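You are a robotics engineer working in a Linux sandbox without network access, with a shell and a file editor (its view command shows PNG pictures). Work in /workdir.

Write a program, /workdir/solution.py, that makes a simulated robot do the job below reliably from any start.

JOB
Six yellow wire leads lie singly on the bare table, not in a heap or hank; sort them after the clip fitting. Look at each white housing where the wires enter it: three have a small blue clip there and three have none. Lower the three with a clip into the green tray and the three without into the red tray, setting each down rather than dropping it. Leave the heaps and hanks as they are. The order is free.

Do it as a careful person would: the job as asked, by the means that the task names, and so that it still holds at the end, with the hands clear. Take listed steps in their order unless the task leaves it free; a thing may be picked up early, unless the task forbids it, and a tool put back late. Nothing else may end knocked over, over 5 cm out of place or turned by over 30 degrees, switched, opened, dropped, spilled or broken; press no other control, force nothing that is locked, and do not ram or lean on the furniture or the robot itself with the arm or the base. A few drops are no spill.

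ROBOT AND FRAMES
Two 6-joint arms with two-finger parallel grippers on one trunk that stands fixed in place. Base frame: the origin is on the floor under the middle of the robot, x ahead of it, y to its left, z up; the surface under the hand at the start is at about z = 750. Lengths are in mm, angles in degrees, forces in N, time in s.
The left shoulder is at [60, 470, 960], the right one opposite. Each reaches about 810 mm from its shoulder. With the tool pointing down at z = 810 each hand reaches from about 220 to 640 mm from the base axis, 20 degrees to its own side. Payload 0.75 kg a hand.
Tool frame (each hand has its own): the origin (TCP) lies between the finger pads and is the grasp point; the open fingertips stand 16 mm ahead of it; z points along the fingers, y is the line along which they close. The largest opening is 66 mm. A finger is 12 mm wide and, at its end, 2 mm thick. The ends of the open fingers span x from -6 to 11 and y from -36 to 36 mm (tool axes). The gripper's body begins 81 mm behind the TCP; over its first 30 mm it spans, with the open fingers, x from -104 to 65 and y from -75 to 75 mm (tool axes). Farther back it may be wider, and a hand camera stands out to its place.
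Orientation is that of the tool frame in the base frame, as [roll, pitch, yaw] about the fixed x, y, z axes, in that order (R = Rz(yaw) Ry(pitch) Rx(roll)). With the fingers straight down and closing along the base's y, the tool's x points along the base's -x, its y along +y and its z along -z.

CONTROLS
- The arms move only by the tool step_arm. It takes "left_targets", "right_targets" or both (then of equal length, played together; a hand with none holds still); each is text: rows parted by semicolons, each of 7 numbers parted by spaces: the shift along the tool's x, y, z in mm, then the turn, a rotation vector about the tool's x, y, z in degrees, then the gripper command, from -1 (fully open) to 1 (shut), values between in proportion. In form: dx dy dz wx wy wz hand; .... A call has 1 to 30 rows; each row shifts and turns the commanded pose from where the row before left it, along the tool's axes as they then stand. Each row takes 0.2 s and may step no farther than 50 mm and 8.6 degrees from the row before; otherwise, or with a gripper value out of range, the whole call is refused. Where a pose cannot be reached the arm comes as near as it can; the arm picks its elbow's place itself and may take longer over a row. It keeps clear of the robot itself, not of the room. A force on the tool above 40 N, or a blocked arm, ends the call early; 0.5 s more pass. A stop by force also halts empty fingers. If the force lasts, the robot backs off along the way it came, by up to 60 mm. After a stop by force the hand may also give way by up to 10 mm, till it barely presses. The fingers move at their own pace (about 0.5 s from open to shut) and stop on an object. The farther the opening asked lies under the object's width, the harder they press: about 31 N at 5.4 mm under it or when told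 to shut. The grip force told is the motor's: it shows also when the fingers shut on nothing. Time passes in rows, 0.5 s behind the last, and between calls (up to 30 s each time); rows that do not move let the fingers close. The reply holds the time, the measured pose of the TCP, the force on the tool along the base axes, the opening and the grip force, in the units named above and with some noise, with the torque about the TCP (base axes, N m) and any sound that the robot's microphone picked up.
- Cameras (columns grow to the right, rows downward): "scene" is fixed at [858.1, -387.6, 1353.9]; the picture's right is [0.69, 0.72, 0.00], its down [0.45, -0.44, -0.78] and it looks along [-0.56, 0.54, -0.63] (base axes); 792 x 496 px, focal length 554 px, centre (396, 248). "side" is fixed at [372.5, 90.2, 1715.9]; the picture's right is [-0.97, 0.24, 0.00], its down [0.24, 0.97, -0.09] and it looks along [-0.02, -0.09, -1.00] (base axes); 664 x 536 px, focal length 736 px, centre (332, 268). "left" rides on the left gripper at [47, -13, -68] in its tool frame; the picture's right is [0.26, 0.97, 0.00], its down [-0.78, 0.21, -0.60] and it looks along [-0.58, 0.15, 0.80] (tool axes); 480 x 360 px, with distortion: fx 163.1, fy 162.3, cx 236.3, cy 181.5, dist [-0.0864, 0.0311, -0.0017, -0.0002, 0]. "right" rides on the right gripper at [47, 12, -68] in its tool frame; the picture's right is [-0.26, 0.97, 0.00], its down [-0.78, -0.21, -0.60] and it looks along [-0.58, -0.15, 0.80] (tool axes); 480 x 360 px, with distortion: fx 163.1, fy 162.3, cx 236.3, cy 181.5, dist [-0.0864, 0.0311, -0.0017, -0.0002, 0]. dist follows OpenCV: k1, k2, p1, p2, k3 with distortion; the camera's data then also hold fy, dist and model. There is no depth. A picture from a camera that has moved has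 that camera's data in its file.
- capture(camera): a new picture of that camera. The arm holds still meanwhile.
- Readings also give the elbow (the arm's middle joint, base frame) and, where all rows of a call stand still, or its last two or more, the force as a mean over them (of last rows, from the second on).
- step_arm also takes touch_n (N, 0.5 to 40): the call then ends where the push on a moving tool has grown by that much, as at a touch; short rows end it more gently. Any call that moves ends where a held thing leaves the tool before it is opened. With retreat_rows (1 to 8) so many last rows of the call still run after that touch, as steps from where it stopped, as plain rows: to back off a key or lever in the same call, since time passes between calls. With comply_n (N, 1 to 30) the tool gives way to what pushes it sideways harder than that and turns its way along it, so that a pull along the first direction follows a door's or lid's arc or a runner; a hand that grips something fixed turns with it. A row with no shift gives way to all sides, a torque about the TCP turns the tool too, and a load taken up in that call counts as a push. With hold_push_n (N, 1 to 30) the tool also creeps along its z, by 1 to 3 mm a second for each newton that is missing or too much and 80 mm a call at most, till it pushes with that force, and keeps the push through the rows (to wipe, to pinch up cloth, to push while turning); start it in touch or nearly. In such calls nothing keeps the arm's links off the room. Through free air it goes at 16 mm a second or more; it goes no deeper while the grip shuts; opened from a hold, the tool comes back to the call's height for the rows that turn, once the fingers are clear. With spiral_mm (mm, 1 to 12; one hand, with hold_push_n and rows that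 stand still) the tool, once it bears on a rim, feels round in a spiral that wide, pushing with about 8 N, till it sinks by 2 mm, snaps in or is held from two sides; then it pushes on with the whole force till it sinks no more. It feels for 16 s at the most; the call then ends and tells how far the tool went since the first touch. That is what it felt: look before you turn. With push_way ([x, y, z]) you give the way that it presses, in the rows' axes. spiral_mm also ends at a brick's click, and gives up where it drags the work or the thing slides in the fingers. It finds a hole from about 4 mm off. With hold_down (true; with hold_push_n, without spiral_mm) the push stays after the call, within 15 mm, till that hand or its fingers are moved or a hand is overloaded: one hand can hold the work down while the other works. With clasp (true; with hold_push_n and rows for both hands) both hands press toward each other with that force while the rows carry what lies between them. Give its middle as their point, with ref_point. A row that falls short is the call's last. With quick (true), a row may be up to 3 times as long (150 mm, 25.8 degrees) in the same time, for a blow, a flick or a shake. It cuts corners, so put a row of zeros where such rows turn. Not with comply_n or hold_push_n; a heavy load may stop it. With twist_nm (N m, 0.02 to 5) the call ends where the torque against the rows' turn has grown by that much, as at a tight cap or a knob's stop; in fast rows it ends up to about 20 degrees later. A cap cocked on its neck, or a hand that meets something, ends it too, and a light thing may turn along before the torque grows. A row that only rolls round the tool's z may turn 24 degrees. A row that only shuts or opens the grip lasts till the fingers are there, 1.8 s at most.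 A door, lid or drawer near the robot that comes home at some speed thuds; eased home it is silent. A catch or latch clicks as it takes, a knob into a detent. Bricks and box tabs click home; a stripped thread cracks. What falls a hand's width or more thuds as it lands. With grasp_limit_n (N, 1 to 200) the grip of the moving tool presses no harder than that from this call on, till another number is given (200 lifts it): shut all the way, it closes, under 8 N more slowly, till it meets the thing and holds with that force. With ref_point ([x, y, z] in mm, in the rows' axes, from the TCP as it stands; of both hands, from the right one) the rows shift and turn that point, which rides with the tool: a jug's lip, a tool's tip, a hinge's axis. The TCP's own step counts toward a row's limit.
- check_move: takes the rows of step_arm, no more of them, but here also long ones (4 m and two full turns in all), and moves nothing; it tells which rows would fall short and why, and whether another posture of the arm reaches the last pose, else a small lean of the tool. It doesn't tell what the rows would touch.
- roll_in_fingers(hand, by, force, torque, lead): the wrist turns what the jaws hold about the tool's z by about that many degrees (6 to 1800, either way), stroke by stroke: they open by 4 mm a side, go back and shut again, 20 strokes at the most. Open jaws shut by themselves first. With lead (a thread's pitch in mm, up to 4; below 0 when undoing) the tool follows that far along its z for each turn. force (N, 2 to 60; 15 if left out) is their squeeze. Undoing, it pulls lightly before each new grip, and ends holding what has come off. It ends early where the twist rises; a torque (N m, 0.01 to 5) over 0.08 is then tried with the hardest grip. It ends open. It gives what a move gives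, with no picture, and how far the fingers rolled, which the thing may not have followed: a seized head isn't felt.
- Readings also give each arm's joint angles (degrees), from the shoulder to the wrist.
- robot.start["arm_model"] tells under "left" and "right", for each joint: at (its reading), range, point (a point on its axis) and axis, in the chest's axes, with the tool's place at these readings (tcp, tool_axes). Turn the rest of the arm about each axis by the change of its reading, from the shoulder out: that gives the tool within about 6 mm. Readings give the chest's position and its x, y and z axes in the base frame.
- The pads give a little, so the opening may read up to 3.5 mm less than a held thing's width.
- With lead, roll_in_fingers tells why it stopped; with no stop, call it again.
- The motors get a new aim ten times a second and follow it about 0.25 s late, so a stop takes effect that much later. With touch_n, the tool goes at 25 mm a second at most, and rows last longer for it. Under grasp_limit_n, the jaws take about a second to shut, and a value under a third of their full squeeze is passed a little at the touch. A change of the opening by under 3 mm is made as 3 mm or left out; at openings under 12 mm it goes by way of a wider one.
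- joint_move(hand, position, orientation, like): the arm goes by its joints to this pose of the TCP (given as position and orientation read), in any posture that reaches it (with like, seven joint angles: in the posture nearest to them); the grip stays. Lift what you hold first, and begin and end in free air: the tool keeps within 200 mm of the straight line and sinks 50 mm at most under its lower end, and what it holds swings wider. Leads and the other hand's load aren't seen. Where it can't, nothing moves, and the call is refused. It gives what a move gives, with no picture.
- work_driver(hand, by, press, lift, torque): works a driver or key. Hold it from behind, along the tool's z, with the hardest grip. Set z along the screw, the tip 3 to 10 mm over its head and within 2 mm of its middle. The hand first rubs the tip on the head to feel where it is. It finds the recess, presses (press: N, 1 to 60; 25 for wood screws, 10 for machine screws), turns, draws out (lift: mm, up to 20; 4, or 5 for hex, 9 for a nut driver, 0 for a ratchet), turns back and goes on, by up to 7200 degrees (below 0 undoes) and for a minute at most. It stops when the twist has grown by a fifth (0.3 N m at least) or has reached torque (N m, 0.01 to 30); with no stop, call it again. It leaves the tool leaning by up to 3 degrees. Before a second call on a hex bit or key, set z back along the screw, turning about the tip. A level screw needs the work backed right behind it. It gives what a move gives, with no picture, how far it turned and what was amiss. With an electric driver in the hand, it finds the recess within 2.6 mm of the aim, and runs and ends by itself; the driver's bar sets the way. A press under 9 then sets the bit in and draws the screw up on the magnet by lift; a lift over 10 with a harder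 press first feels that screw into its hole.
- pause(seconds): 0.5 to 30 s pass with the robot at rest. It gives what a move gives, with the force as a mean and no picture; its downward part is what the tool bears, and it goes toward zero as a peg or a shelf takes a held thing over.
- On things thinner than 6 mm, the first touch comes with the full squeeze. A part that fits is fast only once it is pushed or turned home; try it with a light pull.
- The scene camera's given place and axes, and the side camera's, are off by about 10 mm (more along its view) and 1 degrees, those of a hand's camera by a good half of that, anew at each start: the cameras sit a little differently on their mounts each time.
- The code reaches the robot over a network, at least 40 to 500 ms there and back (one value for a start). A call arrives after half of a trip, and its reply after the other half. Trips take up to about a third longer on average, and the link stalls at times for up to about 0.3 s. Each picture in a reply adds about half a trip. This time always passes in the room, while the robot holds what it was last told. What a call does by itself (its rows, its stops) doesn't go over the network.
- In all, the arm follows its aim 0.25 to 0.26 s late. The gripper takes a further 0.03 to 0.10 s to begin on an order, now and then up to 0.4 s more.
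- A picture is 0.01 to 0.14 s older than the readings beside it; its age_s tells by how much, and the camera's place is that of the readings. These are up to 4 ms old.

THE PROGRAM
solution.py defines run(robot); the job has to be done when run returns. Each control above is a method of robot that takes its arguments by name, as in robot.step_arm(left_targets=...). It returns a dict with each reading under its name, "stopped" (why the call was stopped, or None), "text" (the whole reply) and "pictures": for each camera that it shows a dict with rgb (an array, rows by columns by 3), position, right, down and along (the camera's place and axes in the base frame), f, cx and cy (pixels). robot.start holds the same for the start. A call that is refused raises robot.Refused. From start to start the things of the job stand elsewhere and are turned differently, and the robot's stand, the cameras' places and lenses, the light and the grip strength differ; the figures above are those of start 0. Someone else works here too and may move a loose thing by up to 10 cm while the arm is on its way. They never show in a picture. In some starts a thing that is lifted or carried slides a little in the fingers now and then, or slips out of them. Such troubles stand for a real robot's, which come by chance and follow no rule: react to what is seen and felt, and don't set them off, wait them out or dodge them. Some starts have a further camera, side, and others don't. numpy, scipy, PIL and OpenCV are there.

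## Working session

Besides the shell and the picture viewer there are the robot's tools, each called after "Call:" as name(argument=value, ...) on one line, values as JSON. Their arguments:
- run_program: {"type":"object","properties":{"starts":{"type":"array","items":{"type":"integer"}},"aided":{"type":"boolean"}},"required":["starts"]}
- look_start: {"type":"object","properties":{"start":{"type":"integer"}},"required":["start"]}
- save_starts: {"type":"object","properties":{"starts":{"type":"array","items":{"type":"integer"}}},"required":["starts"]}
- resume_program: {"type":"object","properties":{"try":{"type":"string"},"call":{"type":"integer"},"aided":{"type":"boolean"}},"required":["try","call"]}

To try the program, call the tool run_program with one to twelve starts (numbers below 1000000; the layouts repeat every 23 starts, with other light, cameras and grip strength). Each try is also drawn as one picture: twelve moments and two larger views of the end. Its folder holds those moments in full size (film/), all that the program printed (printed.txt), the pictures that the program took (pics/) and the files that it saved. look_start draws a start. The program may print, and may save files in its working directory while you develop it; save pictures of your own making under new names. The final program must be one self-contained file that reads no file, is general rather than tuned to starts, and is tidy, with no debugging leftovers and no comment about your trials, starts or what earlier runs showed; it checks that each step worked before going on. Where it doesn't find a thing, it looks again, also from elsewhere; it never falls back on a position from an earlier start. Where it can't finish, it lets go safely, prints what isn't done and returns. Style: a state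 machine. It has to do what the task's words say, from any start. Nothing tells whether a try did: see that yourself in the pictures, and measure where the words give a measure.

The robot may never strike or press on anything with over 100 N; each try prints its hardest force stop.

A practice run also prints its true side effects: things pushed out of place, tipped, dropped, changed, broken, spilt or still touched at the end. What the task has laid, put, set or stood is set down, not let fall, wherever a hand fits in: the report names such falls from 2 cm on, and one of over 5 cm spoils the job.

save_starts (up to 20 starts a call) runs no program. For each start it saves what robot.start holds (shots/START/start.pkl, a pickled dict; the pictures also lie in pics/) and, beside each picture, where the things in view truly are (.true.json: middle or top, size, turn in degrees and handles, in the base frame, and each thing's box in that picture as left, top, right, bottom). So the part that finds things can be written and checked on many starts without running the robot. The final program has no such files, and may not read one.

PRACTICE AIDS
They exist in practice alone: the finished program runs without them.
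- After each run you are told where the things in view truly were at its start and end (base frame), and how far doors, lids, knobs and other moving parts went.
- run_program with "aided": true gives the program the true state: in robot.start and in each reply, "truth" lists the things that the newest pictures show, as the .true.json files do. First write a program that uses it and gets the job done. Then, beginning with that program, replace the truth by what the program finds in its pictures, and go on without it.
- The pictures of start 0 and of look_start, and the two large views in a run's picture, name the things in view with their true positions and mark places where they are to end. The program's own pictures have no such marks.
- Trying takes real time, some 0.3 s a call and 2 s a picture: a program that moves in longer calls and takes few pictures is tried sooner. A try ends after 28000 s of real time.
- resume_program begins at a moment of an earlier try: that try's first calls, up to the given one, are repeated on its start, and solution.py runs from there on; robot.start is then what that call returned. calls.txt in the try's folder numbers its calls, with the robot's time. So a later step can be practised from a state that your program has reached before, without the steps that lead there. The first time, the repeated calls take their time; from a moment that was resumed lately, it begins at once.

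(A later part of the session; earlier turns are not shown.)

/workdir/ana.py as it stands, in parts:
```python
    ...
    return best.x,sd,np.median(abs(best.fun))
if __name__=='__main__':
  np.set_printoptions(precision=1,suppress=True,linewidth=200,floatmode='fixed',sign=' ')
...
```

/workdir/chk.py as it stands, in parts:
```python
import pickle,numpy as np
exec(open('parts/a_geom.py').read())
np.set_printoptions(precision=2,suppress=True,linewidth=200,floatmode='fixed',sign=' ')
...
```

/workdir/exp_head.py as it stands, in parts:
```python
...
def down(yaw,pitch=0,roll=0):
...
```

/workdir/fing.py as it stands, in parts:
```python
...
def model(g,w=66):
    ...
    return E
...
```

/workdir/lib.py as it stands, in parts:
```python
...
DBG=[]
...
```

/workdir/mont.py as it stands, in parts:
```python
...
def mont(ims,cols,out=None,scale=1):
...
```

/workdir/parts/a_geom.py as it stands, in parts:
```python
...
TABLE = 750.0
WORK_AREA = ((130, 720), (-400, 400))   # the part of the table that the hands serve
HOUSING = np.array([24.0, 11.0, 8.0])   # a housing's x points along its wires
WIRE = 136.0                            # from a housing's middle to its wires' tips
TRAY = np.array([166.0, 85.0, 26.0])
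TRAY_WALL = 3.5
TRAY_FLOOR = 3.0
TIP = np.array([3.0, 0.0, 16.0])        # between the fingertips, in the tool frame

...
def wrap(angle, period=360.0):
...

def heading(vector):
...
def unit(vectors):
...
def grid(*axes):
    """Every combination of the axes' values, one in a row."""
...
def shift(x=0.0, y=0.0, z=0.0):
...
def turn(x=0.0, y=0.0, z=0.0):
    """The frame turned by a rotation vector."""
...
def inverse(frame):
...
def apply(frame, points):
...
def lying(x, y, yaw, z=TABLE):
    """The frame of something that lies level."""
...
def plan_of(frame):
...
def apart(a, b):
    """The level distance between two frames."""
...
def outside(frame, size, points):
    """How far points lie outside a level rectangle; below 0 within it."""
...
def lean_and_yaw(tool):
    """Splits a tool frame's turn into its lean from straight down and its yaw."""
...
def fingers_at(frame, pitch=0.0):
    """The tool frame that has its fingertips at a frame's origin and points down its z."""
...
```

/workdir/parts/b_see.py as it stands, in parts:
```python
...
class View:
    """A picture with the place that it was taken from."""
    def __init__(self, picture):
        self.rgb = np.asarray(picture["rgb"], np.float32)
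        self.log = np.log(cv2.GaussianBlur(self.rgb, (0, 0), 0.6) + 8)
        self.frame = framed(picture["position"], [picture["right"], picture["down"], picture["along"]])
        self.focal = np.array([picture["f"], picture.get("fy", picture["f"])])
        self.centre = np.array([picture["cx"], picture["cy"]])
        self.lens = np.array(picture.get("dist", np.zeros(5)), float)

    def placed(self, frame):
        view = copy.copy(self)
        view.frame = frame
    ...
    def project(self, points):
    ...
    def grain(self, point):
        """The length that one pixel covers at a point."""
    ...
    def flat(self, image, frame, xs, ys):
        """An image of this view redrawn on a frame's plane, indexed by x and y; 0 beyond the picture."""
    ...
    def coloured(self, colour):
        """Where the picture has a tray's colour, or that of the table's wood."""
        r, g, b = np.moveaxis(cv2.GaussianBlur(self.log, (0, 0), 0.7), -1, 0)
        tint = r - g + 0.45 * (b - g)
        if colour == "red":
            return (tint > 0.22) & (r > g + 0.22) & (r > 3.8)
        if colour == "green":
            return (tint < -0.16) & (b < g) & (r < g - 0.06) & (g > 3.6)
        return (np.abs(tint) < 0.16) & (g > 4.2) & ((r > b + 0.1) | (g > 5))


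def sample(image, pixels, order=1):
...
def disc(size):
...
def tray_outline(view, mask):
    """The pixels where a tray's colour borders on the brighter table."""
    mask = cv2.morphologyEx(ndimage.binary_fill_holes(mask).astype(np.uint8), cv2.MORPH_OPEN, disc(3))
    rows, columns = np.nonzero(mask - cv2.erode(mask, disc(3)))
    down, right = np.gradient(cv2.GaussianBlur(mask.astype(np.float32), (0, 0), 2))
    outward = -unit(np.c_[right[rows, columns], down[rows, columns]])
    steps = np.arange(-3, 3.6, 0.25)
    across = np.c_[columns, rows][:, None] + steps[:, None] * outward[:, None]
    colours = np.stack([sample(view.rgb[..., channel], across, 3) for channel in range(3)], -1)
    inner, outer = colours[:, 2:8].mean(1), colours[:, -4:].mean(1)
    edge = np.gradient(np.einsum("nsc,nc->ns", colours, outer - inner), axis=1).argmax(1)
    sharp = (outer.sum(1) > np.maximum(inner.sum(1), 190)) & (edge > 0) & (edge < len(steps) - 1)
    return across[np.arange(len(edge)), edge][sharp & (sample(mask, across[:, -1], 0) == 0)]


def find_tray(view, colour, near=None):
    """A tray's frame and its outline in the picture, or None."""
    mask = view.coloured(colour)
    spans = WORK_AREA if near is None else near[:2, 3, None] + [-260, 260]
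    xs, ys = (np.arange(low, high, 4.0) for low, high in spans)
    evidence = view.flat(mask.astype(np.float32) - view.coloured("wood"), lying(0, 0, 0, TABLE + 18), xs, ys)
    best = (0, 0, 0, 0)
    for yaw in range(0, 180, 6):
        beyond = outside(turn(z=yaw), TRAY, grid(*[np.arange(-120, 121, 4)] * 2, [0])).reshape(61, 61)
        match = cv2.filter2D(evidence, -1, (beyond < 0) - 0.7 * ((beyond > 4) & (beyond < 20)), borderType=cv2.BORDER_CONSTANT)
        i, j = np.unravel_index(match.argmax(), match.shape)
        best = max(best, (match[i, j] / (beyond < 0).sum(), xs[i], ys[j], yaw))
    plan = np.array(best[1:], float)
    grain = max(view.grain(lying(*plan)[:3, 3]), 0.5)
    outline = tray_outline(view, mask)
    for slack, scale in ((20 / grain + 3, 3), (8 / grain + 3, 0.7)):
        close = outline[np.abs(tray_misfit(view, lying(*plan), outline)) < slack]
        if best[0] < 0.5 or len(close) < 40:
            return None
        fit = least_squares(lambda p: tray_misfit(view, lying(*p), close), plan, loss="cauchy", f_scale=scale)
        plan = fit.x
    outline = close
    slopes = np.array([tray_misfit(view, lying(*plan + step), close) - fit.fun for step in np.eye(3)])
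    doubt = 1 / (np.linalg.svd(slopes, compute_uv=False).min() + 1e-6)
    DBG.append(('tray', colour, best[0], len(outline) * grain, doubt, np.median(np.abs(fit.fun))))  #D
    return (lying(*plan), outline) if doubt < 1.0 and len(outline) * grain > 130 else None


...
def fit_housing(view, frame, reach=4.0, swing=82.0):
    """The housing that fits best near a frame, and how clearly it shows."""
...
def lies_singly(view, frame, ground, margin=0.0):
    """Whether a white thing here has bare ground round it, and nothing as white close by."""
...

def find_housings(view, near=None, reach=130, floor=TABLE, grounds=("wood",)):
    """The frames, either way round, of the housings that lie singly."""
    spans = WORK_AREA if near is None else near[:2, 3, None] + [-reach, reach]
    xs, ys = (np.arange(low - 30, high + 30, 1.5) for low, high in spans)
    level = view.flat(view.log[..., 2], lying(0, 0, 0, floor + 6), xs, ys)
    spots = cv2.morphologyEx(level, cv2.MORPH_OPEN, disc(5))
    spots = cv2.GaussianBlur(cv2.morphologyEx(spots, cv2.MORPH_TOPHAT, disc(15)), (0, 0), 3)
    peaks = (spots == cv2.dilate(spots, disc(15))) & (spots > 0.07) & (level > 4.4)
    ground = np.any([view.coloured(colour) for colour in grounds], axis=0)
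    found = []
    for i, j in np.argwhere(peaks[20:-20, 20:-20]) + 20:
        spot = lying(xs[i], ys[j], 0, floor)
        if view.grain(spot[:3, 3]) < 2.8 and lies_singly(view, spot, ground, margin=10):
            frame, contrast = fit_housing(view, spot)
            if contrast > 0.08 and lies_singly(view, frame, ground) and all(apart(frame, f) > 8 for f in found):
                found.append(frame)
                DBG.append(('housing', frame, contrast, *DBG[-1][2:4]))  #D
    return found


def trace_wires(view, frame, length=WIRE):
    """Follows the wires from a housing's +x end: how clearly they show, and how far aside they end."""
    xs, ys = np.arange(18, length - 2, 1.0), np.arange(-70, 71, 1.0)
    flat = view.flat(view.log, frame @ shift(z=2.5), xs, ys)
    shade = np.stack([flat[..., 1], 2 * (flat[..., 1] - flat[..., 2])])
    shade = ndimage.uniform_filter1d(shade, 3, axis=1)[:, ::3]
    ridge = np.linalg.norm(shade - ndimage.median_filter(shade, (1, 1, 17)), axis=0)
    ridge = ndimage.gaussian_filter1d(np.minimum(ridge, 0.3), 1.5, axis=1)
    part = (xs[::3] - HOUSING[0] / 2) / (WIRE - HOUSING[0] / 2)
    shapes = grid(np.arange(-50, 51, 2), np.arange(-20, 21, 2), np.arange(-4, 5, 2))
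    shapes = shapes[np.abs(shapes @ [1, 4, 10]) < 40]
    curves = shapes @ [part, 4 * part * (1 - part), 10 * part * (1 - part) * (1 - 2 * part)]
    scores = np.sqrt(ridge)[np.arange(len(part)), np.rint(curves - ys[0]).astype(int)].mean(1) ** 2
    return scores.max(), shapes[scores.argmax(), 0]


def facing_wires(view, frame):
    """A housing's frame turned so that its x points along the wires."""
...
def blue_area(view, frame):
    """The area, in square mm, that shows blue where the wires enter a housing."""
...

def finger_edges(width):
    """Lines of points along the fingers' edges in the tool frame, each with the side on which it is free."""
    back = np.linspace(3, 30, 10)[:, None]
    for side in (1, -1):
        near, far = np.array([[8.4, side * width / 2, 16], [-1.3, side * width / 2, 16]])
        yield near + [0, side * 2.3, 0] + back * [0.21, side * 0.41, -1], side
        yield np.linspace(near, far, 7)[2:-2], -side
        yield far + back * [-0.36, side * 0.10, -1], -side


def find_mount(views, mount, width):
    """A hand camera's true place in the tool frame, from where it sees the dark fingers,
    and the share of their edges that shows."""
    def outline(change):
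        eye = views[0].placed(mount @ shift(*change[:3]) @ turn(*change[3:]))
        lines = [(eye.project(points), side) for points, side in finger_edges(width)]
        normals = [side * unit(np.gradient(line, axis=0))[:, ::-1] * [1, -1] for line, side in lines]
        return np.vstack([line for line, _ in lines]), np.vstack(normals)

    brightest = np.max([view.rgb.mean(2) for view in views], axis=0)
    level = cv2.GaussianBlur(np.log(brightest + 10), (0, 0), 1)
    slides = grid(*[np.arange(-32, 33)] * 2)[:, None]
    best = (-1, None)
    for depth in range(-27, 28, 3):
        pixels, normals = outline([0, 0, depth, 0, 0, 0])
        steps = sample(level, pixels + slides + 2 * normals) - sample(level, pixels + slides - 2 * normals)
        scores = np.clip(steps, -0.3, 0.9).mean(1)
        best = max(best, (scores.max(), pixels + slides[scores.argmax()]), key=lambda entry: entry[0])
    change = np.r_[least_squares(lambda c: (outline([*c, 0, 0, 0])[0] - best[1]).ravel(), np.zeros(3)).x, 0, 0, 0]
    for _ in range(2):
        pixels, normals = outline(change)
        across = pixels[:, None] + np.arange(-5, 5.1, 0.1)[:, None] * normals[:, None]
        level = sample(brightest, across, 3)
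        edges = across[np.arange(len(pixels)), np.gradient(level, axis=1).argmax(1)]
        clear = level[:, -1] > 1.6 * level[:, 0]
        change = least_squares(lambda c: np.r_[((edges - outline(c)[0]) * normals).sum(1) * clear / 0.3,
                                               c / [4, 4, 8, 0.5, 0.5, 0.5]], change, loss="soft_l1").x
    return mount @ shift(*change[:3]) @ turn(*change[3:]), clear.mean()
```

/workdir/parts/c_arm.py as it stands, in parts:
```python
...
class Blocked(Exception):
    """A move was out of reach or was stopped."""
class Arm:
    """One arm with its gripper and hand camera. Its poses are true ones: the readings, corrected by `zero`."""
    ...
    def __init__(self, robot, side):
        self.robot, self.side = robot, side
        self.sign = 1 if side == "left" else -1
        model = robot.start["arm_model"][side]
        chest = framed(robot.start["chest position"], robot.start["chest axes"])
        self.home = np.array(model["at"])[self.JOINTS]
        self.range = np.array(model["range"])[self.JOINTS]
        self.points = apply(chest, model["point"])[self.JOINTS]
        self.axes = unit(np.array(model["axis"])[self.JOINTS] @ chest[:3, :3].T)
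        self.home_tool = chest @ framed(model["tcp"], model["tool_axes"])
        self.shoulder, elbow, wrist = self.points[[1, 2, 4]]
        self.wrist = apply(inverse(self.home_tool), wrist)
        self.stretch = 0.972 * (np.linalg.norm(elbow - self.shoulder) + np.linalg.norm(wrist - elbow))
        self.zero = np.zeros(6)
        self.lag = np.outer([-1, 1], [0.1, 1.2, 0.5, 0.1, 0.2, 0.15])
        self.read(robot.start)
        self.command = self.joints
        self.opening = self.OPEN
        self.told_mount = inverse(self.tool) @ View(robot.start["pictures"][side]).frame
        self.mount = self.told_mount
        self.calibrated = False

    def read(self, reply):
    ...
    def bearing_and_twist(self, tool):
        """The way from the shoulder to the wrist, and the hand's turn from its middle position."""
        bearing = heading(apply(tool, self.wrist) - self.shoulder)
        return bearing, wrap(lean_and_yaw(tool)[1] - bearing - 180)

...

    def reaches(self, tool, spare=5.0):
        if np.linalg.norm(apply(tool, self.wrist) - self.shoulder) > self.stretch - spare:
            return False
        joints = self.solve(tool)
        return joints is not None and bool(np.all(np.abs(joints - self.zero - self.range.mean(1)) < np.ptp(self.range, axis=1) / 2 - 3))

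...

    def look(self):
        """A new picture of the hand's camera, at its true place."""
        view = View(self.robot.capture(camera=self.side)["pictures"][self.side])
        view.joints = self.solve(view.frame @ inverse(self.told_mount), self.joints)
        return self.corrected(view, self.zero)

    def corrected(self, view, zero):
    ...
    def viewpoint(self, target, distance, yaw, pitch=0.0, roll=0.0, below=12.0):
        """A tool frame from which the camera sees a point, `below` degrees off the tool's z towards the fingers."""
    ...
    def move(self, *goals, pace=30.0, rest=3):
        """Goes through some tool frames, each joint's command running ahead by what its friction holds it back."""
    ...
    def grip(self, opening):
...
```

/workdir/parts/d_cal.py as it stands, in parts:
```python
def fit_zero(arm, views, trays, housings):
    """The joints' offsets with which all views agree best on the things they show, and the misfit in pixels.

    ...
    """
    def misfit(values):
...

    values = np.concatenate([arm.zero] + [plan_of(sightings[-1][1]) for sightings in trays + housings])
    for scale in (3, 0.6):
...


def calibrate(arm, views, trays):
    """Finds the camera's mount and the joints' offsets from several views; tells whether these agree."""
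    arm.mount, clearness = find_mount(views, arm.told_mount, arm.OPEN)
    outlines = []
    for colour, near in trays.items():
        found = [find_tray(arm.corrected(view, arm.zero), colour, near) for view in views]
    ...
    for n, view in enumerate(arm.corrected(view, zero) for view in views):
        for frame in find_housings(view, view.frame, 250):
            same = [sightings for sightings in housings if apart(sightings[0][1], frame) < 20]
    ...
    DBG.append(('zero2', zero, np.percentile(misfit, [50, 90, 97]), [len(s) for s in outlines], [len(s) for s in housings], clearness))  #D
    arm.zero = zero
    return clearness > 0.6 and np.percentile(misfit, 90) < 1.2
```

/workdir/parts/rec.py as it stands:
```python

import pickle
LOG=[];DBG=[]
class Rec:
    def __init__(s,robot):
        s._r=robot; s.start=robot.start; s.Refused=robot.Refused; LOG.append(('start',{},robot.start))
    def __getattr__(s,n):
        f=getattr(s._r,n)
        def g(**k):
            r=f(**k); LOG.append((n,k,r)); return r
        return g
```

```bash
cd /workdir && python3 - <<'E'
s=open('parts/b_see.py').read()
a=s.index("def find_housings"); b=s.index("def trace_wires")
s=s[:a]+'''def bright_spots(view, near, reach):
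    """Level frames, round a frame and at its height, where something of a housing's size is bright."""
    xs, ys = (np.arange(max(low, middle - reach) - 30, min(high, middle + reach) + 30, 1.5)
              for middle, (low, high) in zip(np.clip(near[:2, 3], *np.transpose(WORK_AREA)), WORK_AREA))
    level = view.flat(view.log[..., 2], shift(z=near[2, 3] + 6), xs, ys)
    spots = cv2.morphologyEx(level, cv2.MORPH_OPEN, disc(5))
    spots = cv2.GaussianBlur(cv2.morphologyEx(spots, cv2.MORPH_TOPHAT, disc(15)), (0, 0), 3)
    peaks = (spots == cv2.dilate(spots, disc(13))) & (spots > 0.07) & (level > 4.3)
    frames = [lying(xs[i], ys[j], 0, near[2, 3]) for i, j in np.argwhere(peaks[20:-20, 20:-20]) + 20]
    return [frame for frame in frames if view.grain(frame[:3, 3]) < 2.8]


def distinct(frames, gap):
    kept = []
    for frame in frames:
        if all(apart(frame, other) > gap for other in kept):
            kept.append(frame)
    return kept


def single_housings(view, near, reach, anywhere=False):
    """The frames, either way round, of the housings that lie singly on the bare table, or on any ground."""
    ground = view.coloured("wood") | anywhere
    spots = bright_spots(view, lying(*plan_of(near)), reach)
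    fits = [fit_housing(view, spot) for spot in spots if lies_singly(view, spot, ground, margin=10)]
    return distinct([frame for frame, contrast in fits if contrast > 0.08 and lies_singly(view, frame, ground)], 8)


def housings_in(view, tray):
    """The frames, either way round, of the housings in a tray."""
    spots = bright_spots(view, tray @ shift(z=TRAY_FLOOR), 95)
    fits = [fit_housing(view, spot, 6) for spot in spots if outside(tray, TRAY, spot[:3, 3]) < -2]
    DBG.append(('in tray', [(plan_of(inverse(tray) @ f), c) for f, c in fits]))  #D
    return distinct([frame for frame, contrast in sorted(fits, key=lambda fit: -fit[1]) if contrast > 0.2], 9)


'''+s[b:]
open('parts/b_see.py','w').write(s)
s=open('parts/d_cal.py').read()
s=s.replace("find_housings(view, view.frame, 250)","single_housings(view, view.frame, 250)")
a=s.index("    values = np.concatenate([arm.zero]"); b=s.index("def calibrate")
s=s[:a]+'''    def weighted(values, scale):
        errors = misfit(values) / scale
        return np.r_[np.sign(errors) * np.sqrt(np.log1p(errors ** 2)), values[:6] / [0.1, 0.5, 0.5, 2, 2, 3]]

    values = np.concatenate([arm.zero] + [plan_of(sightings[-1][1]) for sightings in trays + housings])
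    for scale in (3, 1):
        values = least_squares(weighted, values, args=(scale,), ftol=1e-3, max_nfev=25).x
    return values[:6], np.abs(misfit(values))


'''+s[b:]
s=s.replace("    arm.zero = zero\n    return clearness > 0.6 and np.percentile(misfit, 90) < 1.2","    if clearness < 0.6 or np.median(misfit) > 0.8 or np.percentile(misfit, 85) > 3:\n        return False\n    arm.zero = zero\n    return True")
open('parts/d_cal.py','w').write(s)
s=open('parts/c_arm.py').read()
s=s.replace("        self.calibrated = False\n","")
s+='''    def travel(self, goal):
        """Takes the empty hand to a tool frame, above everything on the table."""
        def raised(tool):
            return self.leaned(shift(z=SAFE - apply(tool, TIP)[2]) @ tool, np.r_[apply(tool, TIP)[:2], SAFE])

        self.move(*[raised(tool) for tool in (self.tool, goal) if apply(tool, TIP)[2] < SAFE - 10], goal)

    def settle(self, goal):
        """Goes gently to a tool frame, and once more if it comes to rest beside it."""
        self.move(goal, pace=10, rest=2)
        if np.linalg.norm((self.tip - apply(goal, TIP))[:2]) > 1.5:
            self.move(goal, rest=2)

    def touch_down(self, goal):
        """Lowers the hand, in small steps at the end, till something bears it; tells whether something does."""
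        self.settle(shift(z=8) @ goal)
        for height in (4, 1, -2, -5, -8, -11):
            before = self.tip[2]
            self.move(shift(z=height) @ goal, pace=2, rest=1)
            if before - self.tip[2] < 1 and self.tip[2] - apply(goal, TIP)[2] > height + 3.5:
                return True
        return False

    def park(self):
        self.travel(fingers_at(lying(300, self.sign * 340, 180, TABLE + 240)))

    def holds(self):
        return HOUSING[2] - 3.5 < self.width < HOUSING[1] + 2.5

'''
open('parts/c_arm.py','w').write(s)
s=open('parts/a_geom.py').read()
s=s.replace("TIP = np","SAFE = TABLE + 105                      # fingertips this high clear everything\nCARRY = 38.0                            # a carried housing clears the trays' rims\nEACH = 3                                # leads for each tray\nTIP = np")
open('parts/a_geom.py','w').write(s)
E
cat > parts/e_plan.py <<'E'

# ---------------------------------------------------------------- planning

class Lead:
    """A lead as it lies, and how it is to be taken and laid down."""

    def __init__(self, frame, bend, eye):
        self.frame = frame      # at the foot of its housing
        self.bend = bend        # the angle between its housing and the way to its wires' tips
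        self.eye = eye          # where it was seen from
        self.colour = None      # of the tray that it belongs in
        self.pitch = 0.0        # of the fingers on its housing
        self.grasp = None
        self.opening = None
        self.berth = None       # its frame in the tray's frame


RELEASE = HOUSING[1] + 6


def clash(tool, opening, trays, housings):
    """How deep the fingers would cut into a tray's wall or a housing; below 0, the room that is left."""
    back, end, side = grid(np.arange(0, 36, 2.0), [0, 1], [-1, 1]).T
    points = apply(tool, np.c_[np.where(end, 8.4 + 0.21 * back, -1.3 - 0.36 * back),
                               side * (opening / 2 + 2.3 + 0.41 * back), 16 - back])
    depths = [-99.0]
    for tray in trays:
        beyond = outside(tray, TRAY, points[points[:, 2] < TABLE + TRAY[2]])
        depths += list(beyond + TRAY_WALL if outside(tray, TRAY, apply(tool, TIP)) < 0 else -beyond)
    for housing in housings:
        low = np.vstack([points[points[:, 2] < housing[2, 3] + HOUSING[2]], apply(tool, TIP + grid([-8, 8], [-5, 0, 5], [0]))])
        depths += list(-outside(housing, HOUSING, low))
    return max(depths)


def crowding(depth):
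    return max(depth + 4, 0) ** 2


def carried(frame, pitch):
    """The tool frame that holds a lead above a place, with its wires raised."""
    return fingers_at(shift(z=CARRY) @ frame @ turn(y=-9), pitch)


def cheapest(options, extra):
    """The least total of the options' own costs and an extra one that takes longer to work out."""
    best = (np.inf, None)
    for cost, *option in sorted(options):
        if cost >= best[0]:
            break
        more, result = extra(*option)
        best = min(best, (cost + more, result), key=lambda entry: entry[0])
    return best


def plan_grasp(arm, lead, pitch, trays, others):
    """The cost of the best grasp at this pitch, with its tool frame and opening."""
    def judge(roll, yaw, opening):
        tool = fingers_at(lead.frame @ turn(z=yaw) @ turn(x=roll), pitch)
        if not arm.reaches(tool) or not arm.reaches(shift(z=CARRY) @ tool):
            return np.inf, None
        return crowding(clash(tool, opening, trays, others)), (tool, opening)

    options = itertools.product((0, -6, 6, -12, 12), (0, -9, 9), (26, 20))
    return cheapest([(2 * abs(roll) + 4 * abs(yaw) + 26 - opening, roll, yaw, opening) for roll, yaw, opening in options], judge)


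def plan_berth(arm, lead, pitch, tray, others):
    """The cost of the best way to lay a lead lengthwise into a tray, with its frame in the tray's."""
    def judge(end, aside, tip, roll, tilt):
        chord = np.degrees((tip - aside) / WIRE)
        gap = 4 + HOUSING[1] / 2 * abs(np.radians(chord - lead.bend))
        berth = (turn(z=end) @ shift(TRAY_WALL + gap + (HOUSING[0] - TRAY[0]) / 2, aside, TRAY_FLOOR)
                 @ turn(z=chord) @ turn(y=-tilt) @ turn(x=roll) @ turn(z=-lead.bend))
        tool = fingers_at(tray @ berth, pitch)
        if not arm.reaches(tool) or not arm.reaches(carried(tray @ berth, pitch)):
            return np.inf, None
        swing = abs(arm.bearing_and_twist(tool)[1] - twist)
        return crowding(clash(tool, RELEASE, [tray], [])) / 3 + crowding(clash(tool, RELEASE, [], others)) + swing / 15, berth

    twist = arm.bearing_and_twist(arm.tool)[1]
    options = itertools.product((0, 180), range(-24, 25, 4), (0, -18, 18), range(-24, 25, 8), (3, 12))
    return cheapest([((24 - abs(aside)) / 2 + abs(tip) / 3 + abs(roll) + 2 * tilt, end, aside, tip, roll, tilt)
                     for end, aside, tip, roll, tilt in options], judge)

E
cat > parts/f_job.py <<'E'

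# ----------------------------------------------------------- state machine

class Unfinished(Exception):
    """The job can't be taken any further."""


class Sorter:
    """Each state is a method that does one step, checks it and returns the next state."""

    def __init__(self, robot):
        self.robot = robot
        self.arms = [Arm(robot, side) for side in ("right", "left")]
        self.fixed = [name for name in robot.start["pictures"] if name not in ("left", "right")]
        self.arm = None
        self.trays = {}
        self.sorted = {"red": [], "green": []}   # the housings' frames, in their tray's frame
        self.spots = []                          # where single housings were seen
        self.spot = None
        self.lead = None
        self.fallen = False
        self.searches = 0
        self.troubles = 0

    def run(self):
        state = self.survey
        while state:
            DBG.append(('state', state.__name__, len(LOG)))  #D
            try:
                state = state()
            except (Blocked, self.robot.Refused) as error:
                self.trouble(f"{state.__name__}: {error}")
                state = self.back_off

    def trouble(self, what):
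        print("Trying again after", what)
        self.troubles += 1
        if self.troubles > 20:
            raise Unfinished(what)

    def use(self, arm):
        """Gives one arm the table; the other one waits aside."""
        if self.arm not in (None, arm):
            self.arm.park()
        self.arm = arm

    def nearest_arm(self, frame):
        return min(self.arms, key=lambda arm: np.linalg.norm(arm.shoulder - frame[:3, 3]))

    def look_at(self, point, distance, yaw=None, twist=0.0, pitch=0.0):
        arm = self.arm
        if yaw is None:
            yaw = heading(point - arm.shoulder) + 180 + arm.sign * twist
        arm.travel(arm.viewpoint(point, distance, yaw, pitch))
        if arm.opening != arm.OPEN:
            arm.grip(arm.OPEN)
        return arm.look()

    def note_tray(self, view, colour):
        """Brings a tray's frame up to date from a view; tells whether that shows it."""
        old = self.trays.get(colour)
        found = find_tray(view, colour, old)
        if found is not None:
            flipped = old is not None and found[0][:3, 0] @ old[:3, 0] < 0
            self.trays[colour] = found[0] @ turn(z=180 * flipped)
        return found is not None

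    def note_spots(self, frames):
        self.spots = frames + [spot for spot in self.spots if all(apart(spot, frame) > 30 for frame in frames)]

    def in_tray(self, colour):
        return [self.trays[colour] @ berth for berth in self.sorted[colour]]

    def overviews(self):
        """Pictures of the whole table: from the fixed cameras, then from each hand in several directions."""
        for name in self.fixed:
            yield View(self.robot.capture(camera=name)["pictures"][name])
        for twist, arm in itertools.product((0, 110, -110), self.arms):
            self.use(arm)
            yield self.look_at(np.array([420, arm.sign * 130, TABLE]), 340, twist=twist)

    # ---- states

    def survey(self):
        for arm in self.arms:
            arm.park()
        for view in self.overviews():
            for colour in self.sorted.keys() - self.trays.keys():
                self.note_tray(view, colour)
            if len(self.trays) == len(self.sorted):
                return self.calibrate
        raise Unfinished("a tray isn't to be seen")

    def calibrate(self):
        """Each hand looks at the tray on its side, and the table before it, from places far apart."""
        for arm in reversed(self.arms):
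            self.use(arm)
            colour = min(self.trays, key=lambda c: np.linalg.norm(self.trays[c][:3, 3] - arm.shoulder))
            for attempt in range(4):
                middle = self.trays[colour][:3, 3] - [35, 0, 0]
                views = []
                for twist, distance, aside in ((0, 320, -90), (0, 280, 90), (-75, 300, 0), (30, 230, 0), (85, 300, 70), (85, 300, -70)):
                    yaw = heading(middle - arm.shoulder) + 180 + arm.sign * (twist + 10 * attempt)
                    views.append(self.look_at(middle + apply(turn(z=yaw), [0, aside, 0]), distance, yaw))
                agreed = calibrate(arm, views, self.trays)
                for view in (arm.corrected(view, arm.zero) for view in views):
                    self.note_tray(view, colour)
                    if agreed:
                        self.note_spots([f for f in single_housings(view, view.frame, 280) if self.nearest_arm(f) is arm])
                if agreed:
                    break
            else:
                raise Unfinished(f"the {arm.side} hand's pictures don't agree")
        return self.choose

    def choose(self):
        self.lead, self.fallen = None, False
        if all(len(berths) >= EACH for berths in self.sorted.values()):
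            return None
        if not self.spots:
            return self.search
        self.spots.sort(key=lambda spot: (self.nearest_arm(spot) is not self.arm, spot[0, 3]))
        self.spot = self.spots.pop(0)
        self.use(self.nearest_arm(self.spot))
        return self.inspect

    def search(self):
        """Looks all over the table for the leads that are still missing."""
        self.searches += 1
        self.use(None)
        for view in itertools.islice(self.overviews(), self.searches - 1, None):
            self.note_spots(single_housings(view, lying(400, 0, 0), 400))
            if self.spots:
                return self.choose
        raise Unfinished("no further single lead is to be seen")

    def inspect(self):
        """Looks at the whole lead from above, to see how its wires run."""
        for twist in (110, -110, 0):
            view = self.look_at(self.spot[:3, 3], 240, self.across(self.spot, twist))
            seen = sorted(single_housings(view, self.spot, 130, self.fallen), key=lambda frame: apart(frame, self.spot))
            if seen and apart(seen[0], self.spot) < 45:
                frame = facing_wires(view, seen.pop(0))
                clearness, aside = trace_wires(view, frame)
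                DBG.append(('lead', frame, clearness, aside))  #D
                self.note_spots(seen)
                for colour in self.trays:
                    self.note_tray(view, colour)
                if clearness > 0.05:
                    self.lead = Lead(frame, heading([WIRE, aside]), view.frame[:3, 3])
                    return self.read_clip
        return self.choose

    def across(self, frame, twist):
        """The hand's yaw, nearest to a twist, at which a lead lies across the picture whichever way it points."""
        wanted = heading(frame[:3, 3] - self.arm.shoulder) + 180 + self.arm.sign * twist
        yaw = wanted + wrap(plan_of(frame)[2] + 90 - wanted, 180)
        return wanted + np.clip(yaw - wanted, -45, 45)

    def read_clip(self):
        """Looks closely at the housing from the side where the wires enter it."""
        arm, lead = self.arm, self.lead
        arm.grip(40)
        for back, aside in ((15, 0), (45, 0), (20, 40), (20, -40)):
            place = lead.frame @ shift(-back, aside, 45)
            arm.travel(arm.leaned(fingers_at(place), place[:3, 3]))
            view = arm.look()
            frame, contrast = fit_housing(view, fit_housing(view, lead.frame, 8, 10)[0], 2, 5)
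            blue = blue_area(view, frame)
            DBG.append(('close', frame, contrast, blue, plan_of(inverse(lead.frame) @ frame)))  #D
            if contrast > 0.1 and not 3 < blue < 9:
                lead.bend -= plan_of(inverse(lead.frame) @ frame)[2]
                lead.frame, lead.colour = frame, "green" if blue >= 9 else "red"
                return self.plan
        self.trouble("a close look that didn't show the housing")
        self.spots.append(lead.frame)
        return self.choose

    def plan(self):
        arm, lead = self.arm, self.lead

        def judge(pitch):
            taking, grasp = plan_grasp(arm, lead, pitch, self.trays.values(), self.spots)
            if grasp is None:
                return np.inf, None
            laying, berth = plan_berth(arm, lead, pitch, self.trays[lead.colour], self.in_tray(lead.colour))
            return taking + laying, (pitch, *grasp, berth)

        cost, plan = cheapest([(abs(pitch) / 2, pitch) for pitch in range(-30, 31, 10)], judge)
        if np.isinf(cost):
            raise Unfinished("out of reach")
        lead.pitch, lead.grasp, lead.opening, lead.berth = plan
        DBG.append(('plan', cost, lead.pitch, lead.opening, lean_and_yaw(lead.grasp)[0], plan_of(lead.berth), lead.berth[2, :2], lead.bend))  #D
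        return self.grasp

    def grasp(self):
        arm, lead = self.arm, self.lead
        arm.grip(lead.opening)
        arm.move(shift(z=CARRY) @ lead.grasp, pace=15, rest=0)
        arm.touch_down(lead.grasp)
        DBG.append(('touch', arm.tip - apply(lead.grasp, TIP)))  #D
        arm.grip(0)
        if not arm.holds():
            self.trouble("a grasp that missed")
            arm.grip(lead.opening)
            self.spot = lead.frame
            return self.inspect
        arm.move(shift(z=10) @ lead.grasp, pace=5, rest=0)
        lifted = carried(lead.frame, lead.pitch)
        arm.move(arm.leaned(lifted, apply(lifted, TIP)), pace=10, rest=0)
        return self.carry if arm.holds() else self.recover

    def carry(self):
        """Takes the lead to just before the tray's end, where the camera sees that end."""
        arm, lead = self.arm, self.lead
        before = carried(self.trays[lead.colour] @ lead.berth @ shift(x=-36), lead.pitch)
        clear = shift(x=max(0, TURNING - arm.tip[0])) @ arm.tool
        arm.move(*(arm.leaned(tool, apply(tool, TIP)) for tool in (clear, before)), pace=20)
        return self.line_up if arm.holds() else self.recover

    def line_up(self):
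        arm, lead = self.arm, self.lead
        old = self.trays[lead.colour]
        if not self.note_tray(arm.look(), lead.colour):
            raise Unfinished("tray lost")
        DBG.append(('line up', plan_of(inverse(old) @ self.trays[lead.colour])))  #D
        if apart(old @ lead.berth, self.trays[lead.colour] @ lead.berth) > 15:
            return self.carry
        return self.set_down

    def set_down(self):
        arm, lead = self.arm, self.lead
        place = self.trays[lead.colour] @ lead.berth
        arm.move(carried(place @ shift(x=6), lead.pitch), pace=12, rest=0)
        arm.move(fingers_at(shift(z=14) @ place @ shift(x=3) @ turn(y=-6), lead.pitch), pace=10, rest=0)
        arm.touch_down(fingers_at(place, lead.pitch))
        DBG.append(('touch', arm.tip - place[:3, 3]))  #D
        arm.grip(RELEASE)
        arm.move(arm.tool @ shift(z=-CARRY), pace=8, rest=0)
        return self.verify

    def verify(self):
        lead = self.lead
        tray = self.trays[lead.colour]
        view = self.look_at(apply(tray @ lead.berth, [45, 0, 0]), 260, lean_and_yaw(self.arm.tool)[1])
        self.note_tray(view, lead.colour)
        housings_in(view, self.trays[lead.colour])
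        self.sorted[lead.colour].append(lying(*plan_of(lead.berth), TRAY_FLOOR))
        return self.choose

    def recover(self):
        self.arm.look()
        raise Unfinished("slipped")

    def back_off(self):
        raise Unfinished("blocked")


def run(robot):
    sorter = Sorter(robot)
    try:
        sorter.run()
    except Unfinished as reason:
        print("Not done:", reason)
    sorter.use(None)
E
sed -i 's/^EACH = 3 /TURNING = 320.0                         # this far out, swinging wires clear the robot\nEACH = 3 /' parts/a_geom.py
python3 - <<'E'
s=open('/workdir/parts/c_arm.py').read()
a=s.index("    def reaches("); b=s.index("    def look(")
s=s[:a]+'''    def reaches(self, tool):
        return (np.linalg.norm(apply(tool, self.wrist) - self.shoulder) < self.stretch
                and abs(self.sign * self.bearing_and_twist(tool)[1] - self.zero[5]) < self.twist_limit)

    def leaned(self, tool, pivot):
        """A tool frame turned about a point, and leaned towards the shoulder, just enough to be in reach."""
        x, y = unit(pivot[:2] - self.shoulder[:2])
        for lean, yaw in itertools.product(range(0, 51, 2), (0, -5, 5, -10, 10, -15, 15)):
            frame = shift(*pivot) @ turn(y * lean, -x * lean) @ turn(z=yaw) @ shift(*-pivot) @ tool
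            if self.reaches(frame):
                return frame
        raise Blocked("out of reach")

'''+s[b:]
s=s.replace('''        self.range = np.array(model["range"])[self.JOINTS]\n''','''        self.twist_limit = np.abs(model["range"][-1]).min() - 7\n''').replace("0.972 *","0.962 *")
s=s.replace('''        return bearing, wrap(lean_and_yaw(tool)[1] - bearing - 180)''','''        return bearing, wrap(lean_and_yaw(tool)[1] - bearing - 180)''')
open('/workdir/parts/c_arm.py','w').write(s)
E
cat > parts/dev_tail.py <<'E'

_run=run
def run(robot):
    try: _run(Rec(robot))
    finally: pickle.dump((LOG,DBG),open('log.pkl','wb'))
E
cat > build.sh <<'E'
#!/bin/sh
cd /workdir
if [ "$1" = final ]; then cat parts/[a-y]_*.py | grep -v '#D$' > solution.py
else cat parts/rec.py parts/[a-y]_*.py parts/dev_tail.py $2 > solution.py; fi
python3 -m py_compile solution.py && wc -l solution.py
E
chmod +x build.sh; ./build.sh
cat > rep.py <<'E'
from lib import *
np.set_printoptions(precision=1)
def fmt(x):
    if isinstance(x,np.ndarray) and x.shape==(4,4): return str(np.r_[plan_of(x),x[2,3]])
    if isinstance(x,(float,np.floating)): return '%.2f'%x
    if isinstance(x,(list,tuple)): return '('+' '.join(map(fmt,x))+')'
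    return str(x)
if __name__=='__main__':
  only=[a[1:] for a in sys.argv[1:] if a[0]=='+']
  for d in [a for a in sys.argv[1:] if a[0]!='+']:
    L,D=pickle.load(open(f'runs/{d}/log.pkl','rb')); print('\n=====',d,end='')
    for e in D:
        if only and e[0] not in only: continue
        if e[0]=='state': print('\n' if e[1] in('choose','calibrate','plan','carry','recover') else '',e[1].upper()+'@%d'%sum(n=='capture' for n,_,_ in L[:e[2]]),end=' ')
        elif only or e[0] not in('move','single','tray','zero1'): print(('\n' if only else '')+' '.join(' '.join(map(fmt,e[1:])).split()).replace('[ ','['),end='; ')
E
cat > pics.py <<'E'
from lib import *
L,D=pickle.load(open(f'runs/{sys.argv[1]}/log.pkl','rb'))
P=[list(r['pictures'].values())[0]['rgb'][...,::-1].copy() for n,k,r in L if n=='capture']
idx=eval('np.r_[%s]'%sys.argv[2]); ims=[]
for i in idx:
    if i>=len(P): break
    im=P[i][:220,40:440].copy() if P[i].shape[1]==480 else cv2.resize(P[i],(400,220),interpolation=cv2.INTER_AREA)
    cv2.putText(im,str(i),(2,215),0,.6,(0,255,255),2); ims.append(im)
mont(ims,min(4,len(ims)),'v/m.png',float(sys.argv[3]) if len(sys.argv)>3 else 1)
E
```

```text
976 solution.py
```

Call:
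run_program(starts=[0], aided=true)

```text
start 0: the program ran to its end; ended at 107 s after 46 calls; force stops 0; side effects: lead done is still touched; picture: runs/011_start0/film.png
truly, at the start (base frame, mm): finished wire lead middle [450.0, 132.0, 754.0], turned 0.0 degrees; pass tray middle [565.0, 148.0, 763.0], turned -95.0 degrees; finished wire lead middle [450.0, -88.0, 754.0], turned 0.0 degrees; rework tray middle [553.0, -77.0, 763.0], turned -90.0 degrees; finished wire lead middle [390.0, 132.0, 754.0], turned 0.0 degrees; finished wire lead middle [390.0, -88.0, 754.0], turned 0.0 degrees; finished wire lead middle [330.0, 132.0, 754.0], turned 0.0 degrees; finished wire lead middle [330.0, -88.0, 754.0], turned 0.0 degrees; parts scale tare button middle [539.0, -314.0, 769.0], slid to -0.0 (shut 0.0, open 2.0); checker test key middle [638.0, -35.0, 794.0], slid to -0.0 (shut 0.0, open 3.0); checker power switch middle [638.0, 3.0, 791.0], turned to -12.0 degrees (shut -12.0, open 12.0); parts scale middle [625.0, -259.0, 759.0], turned -90.0 degrees
truly, at the end (base frame, mm): finished wire lead middle [450.0, 132.0, 754.0], turned 0.0 degrees; pass tray middle [565.0, 148.0, 763.0], turned -95.0 degrees; finished wire lead middle [450.0, -88.0, 754.0], turned 0.0 degrees; rework tray middle [553.0, -77.0, 763.0], turned -90.0 degrees; finished wire lead middle [390.0, 132.0, 754.0], turned 0.0 degrees; finished wire lead middle [390.0, -88.0, 754.0], turned 0.0 degrees; finished wire lead middle [330.0, 132.0, 754.0], turned 0.0 degrees; finished wire lead middle [303.0, -343.0, 994.0], turned -90.0 degrees; parts scale tare button middle [539.0, -314.0, 769.0], slid to -0.0 (shut 0.0, open 2.0); retainer clip middle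 [390.0, 122.0, 755.0], turned 0.0 degrees; flexible wire lead middle [625.0, 309.0, 783.0], turned 122.0 degrees; banded lead hank middle [661.0, 342.0, 769.0], turned -90.0 degrees; parts scale middle [625.0, -259.0, 759.0], turned -90.0 degrees; flexible wire lead middle [651.0, 310.0, 775.0], turned 135.0 degrees
truly, parts that move: parts scale tare button slides from 0 (shut) to 2 (open) mm: -0 at the start, -0 to -0 on the way, -0 at the end; checker test key slides from 0 (shut) to 3 (open) mm: -0 at the start, -0 to -0 on the way, -0 at the end; checker power switch turns from -12 (shut) to 12 (open) degrees: -12 at the start, -12 to -12 on the way, -12 at the end
Not done: tray lost
```

```bash
cd /workdir && python3 rep.py 011_start0; python3 rep.py 011_start0 +tray | tail -n 2; python3 pics.py 011_start0 1:17
```

```text
===== 011_start0 SURVEY@0 
 CALIBRATE@1 [-0.0 -0.6 -0.1 1.8 1.3 -1.3] [0.5 1.7 2.4] (6 4) (5 1 1 3 1 3) 1.00; [-0.0 -0.6 0.6 1.3 0.6 2.0] [0.5 1.8 3.7] (3 6) (3 1 4 1 3) 1.00; 
 CHOOSE@13  INSPECT@13 [323.4 -83.9 -89.5 750.0] 0.18 -18.00;  READ_CLIP@14 [324.4 -83.5 -88.4 750.0] 0.38 0.00 [-0.4 1.0 1.1]; 
 PLAN@15 21.46 0 26 [-0.0 0.0 0.0] [-63.3 16.0 1.9] [0.1 -0.0] -8.63;  GRASP@15 [1.5 -0.5 2.3]; 
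 CARRY@15  LINE_UP@15 red 1.32 211.35 0.27 0.32; 
red 0.94 259.72 1.23 0.20; 
```

View /workdir/v/m.png

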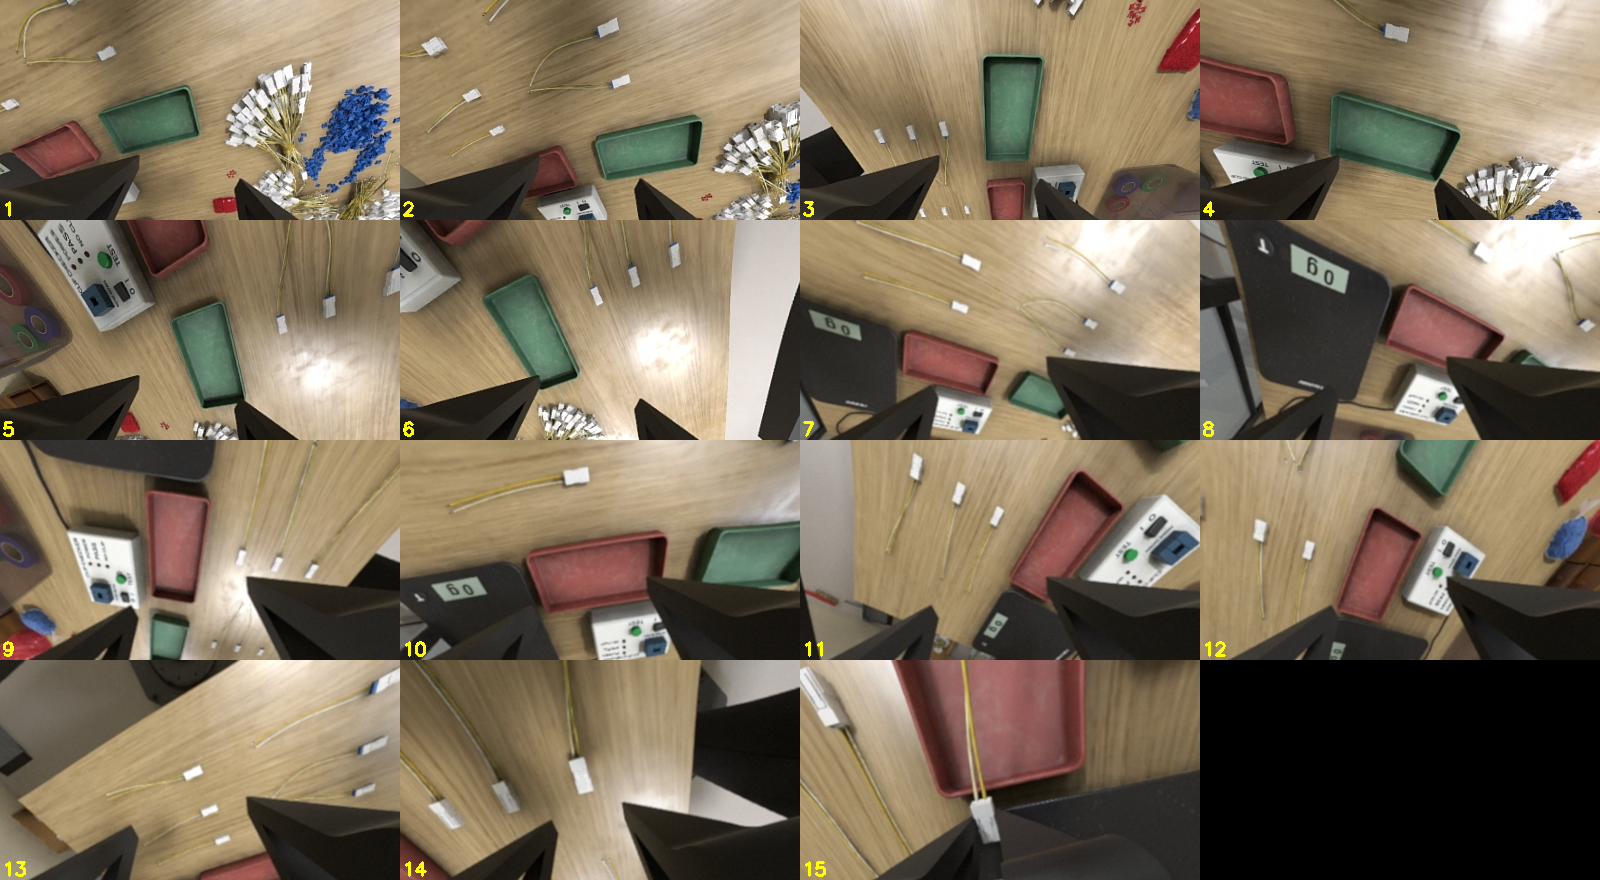

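```bash
cd /workdir && python3 - <<'E'
s=open('parts/b_see.py').read()
s=s.replace('''        self.lens = np.array(picture.get("dist", np.zeros(5)), float)
''','''        self.lens = np.array(picture.get("dist", np.zeros(5)), float)
        self.free = np.ones(self.rgb.shape[:2], bool)   # not hidden by fingers
        self.joints = None
''')
s=s.replace('''    sharp = (outer.sum(1) > np.maximum(inner.sum(1), 190)) & (edge > 0) & (edge < len(steps) - 1)
    return across[np.arange(len(edge)), edge][sharp & (sample(mask, across[:, -1], 0) == 0)]''','''    sharp = (outer.sum(1) > 100) & (edge > 0) & (edge < len(steps) - 1)
    return across[np.arange(len(edge)), edge][sharp & sample(view.free & (mask == 0), across[:, -1], 0)]''')
s=s.replace("evidence = view.flat(mask.astype(np.float32) - view.coloured(\"wood\"), lying(0, 0, 0, TABLE + 18), xs, ys)","evidence = np.where(mask, 1, -np.clip(view.log[..., 1] - 3.5, 0, 1)) * view.free\n    evidence = view.flat(evidence, shift(z=TABLE + 20), xs, ys)")
s=s.replace("((r > b + 0.1) | (g > 5))","((r > b + 0.1) | (g > 5)) & self.free")
s=s.replace('''def finger_edges(width):''','''def finger_corners(width, length):
    """For each finger, points along its four edges in the tool frame."""
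    back, near, outer = grid(np.arange(0, length, 2), [0, 1], [0, 1]).T
    points = np.c_[np.where(near, 8.4 + 0.21 * back, -1.3 - 0.36 * back),
                   width / 2 + np.where(outer, 2.3 + 0.41 * back, 0.1 * back), TIP[2] - back]
    return np.array([points, points * [1, -1, 1]])


def finger_edges(width):''')
a=s.index("    back = np.linspace(3, 30, 10)"); b=s.index("def find_mount")
s=s[:a]+'''    for corners, side in zip(finger_corners(width, 32), (1, -1)):
        yield corners[11::4], side
        yield np.linspace(corners[2], corners[0], 8)[2:-2], -side
        yield corners[8::4], -side


'''+s[b:]
open('parts/b_see.py','w').write(s)
s=open('parts/c_arm.py').read()
s=s.replace('''        return self.corrected(view, self.zero)
''','''        self.mask_fingers(view)
        return self.corrected(view, self.zero)

    def mask_fingers(self, view):
        hidden = np.zeros(view.free.shape, np.uint8)
        for corners in view.placed(self.mount).project(finger_corners(self.width, 76)):
            cv2.fillConvexPoly(hidden, cv2.convexHull(corners.astype(np.int32)), 1)
        view.free = cv2.dilate(hidden, disc(7)) == 0
''')
open('parts/c_arm.py','w').write(s)
s=open('parts/d_cal.py').read()
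s=s.replace("    outlines = []\n","    for view in views:\n        arm.mask_fingers(view)\n    outlines = []\n")
open('parts/d_cal.py','w').write(s)
s=open('parts/e_plan.py').read()
a=s.index("    back, end, side = grid"); b=s.index("    depths = [-99")
s=s[:a]+"    points = apply(tool, finger_corners(opening, 36).reshape(-1, 3))\n"+s[b:]
open('parts/e_plan.py','w').write(s)
s=open('parts/f_job.py').read()
s=s.replace("middle = self.trays[colour][:3, 3] - [35, 0, 0]","middle = self.trays[colour][:3, 3] - [70, 0, 0]")
open('parts/f_job.py','w').write(s)
E
./build.sh
```

```text
992 solution.py
```

Call:
run_program(starts=[0], aided=true)

```text
start 0: the program ran to its end; ended at 94 s after 42 calls; force stops 1, the hardest at 40 N; side effects: lead done is still touched; picture: runs/012_start0/film.png
truly, at the start (base frame, mm): finished wire lead middle [450.0, 132.0, 754.0], turned 0.0 degrees; pass tray middle [565.0, 148.0, 763.0], turned -95.0 degrees; finished wire lead middle [450.0, -88.0, 754.0], turned 0.0 degrees; rework tray middle [553.0, -77.0, 763.0], turned -90.0 degrees; finished wire lead middle [390.0, 132.0, 754.0], turned 0.0 degrees; finished wire lead middle [390.0, -88.0, 754.0], turned 0.0 degrees; finished wire lead middle [330.0, 132.0, 754.0], turned 0.0 degrees; finished wire lead middle [330.0, -88.0, 754.0], turned 0.0 degrees; parts scale tare button middle [539.0, -314.0, 769.0], slid to -0.0 (shut 0.0, open 2.0); checker test key middle [638.0, -35.0, 794.0], slid to -0.0 (shut 0.0, open 3.0); checker power switch middle [638.0, 3.0, 791.0], turned to -12.0 degrees (shut -12.0, open 12.0); parts scale middle [625.0, -259.0, 759.0], turned -90.0 degrees
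truly, at the end (base frame, mm): finished wire lead middle [450.0, 132.0, 754.0], turned 0.0 degrees; pass tray middle [565.0, 148.0, 763.0], turned -95.0 degrees; finished wire lead middle [450.0, -88.0, 754.0], turned 0.0 degrees; rework tray middle [553.0, -77.0, 763.0], turned -90.0 degrees; finished wire lead middle [390.0, 132.0, 754.0], turned 0.0 degrees; finished wire lead middle [390.0, -88.0, 754.0], turned 0.0 degrees; finished wire lead middle [330.0, 132.0, 754.0], turned 0.0 degrees; finished wire lead middle [299.0, -347.0, 994.0], turned -91.0 degrees; parts scale tare button middle [539.0, -314.0, 769.0], slid to -0.0 (shut 0.0, open 2.0); flexible wire lead middle [625.0, 309.0, 783.0], turned 122.0 degrees; banded lead hank middle [661.0, 342.0, 769.0], turned -90.0 degrees; parts scale middle [625.0, -259.0, 759.0], turned -90.0 degrees; flexible wire lead middle [651.0, 310.0, 775.0], turned 135.0 degrees
truly, parts that move: parts scale tare button slides from 0 (shut) to 2 (open) mm: -0 at the start, -0 to -0 on the way, -0 at the end; checker test key slides from 0 (shut) to 3 (open) mm: -0 at the start, -0 to -0 on the way, -0 at the end; checker power switch turns from -12 (shut) to 12 (open) degrees: -12 at the start, -12 to -12 on the way, -12 at the end
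Trying again after grasp: stopped in row 1 (right hand): the force on the tool passed its limit at 40 N (the readings are from after the stop); the commanded pose is now the measured one
Not done: blocked
```

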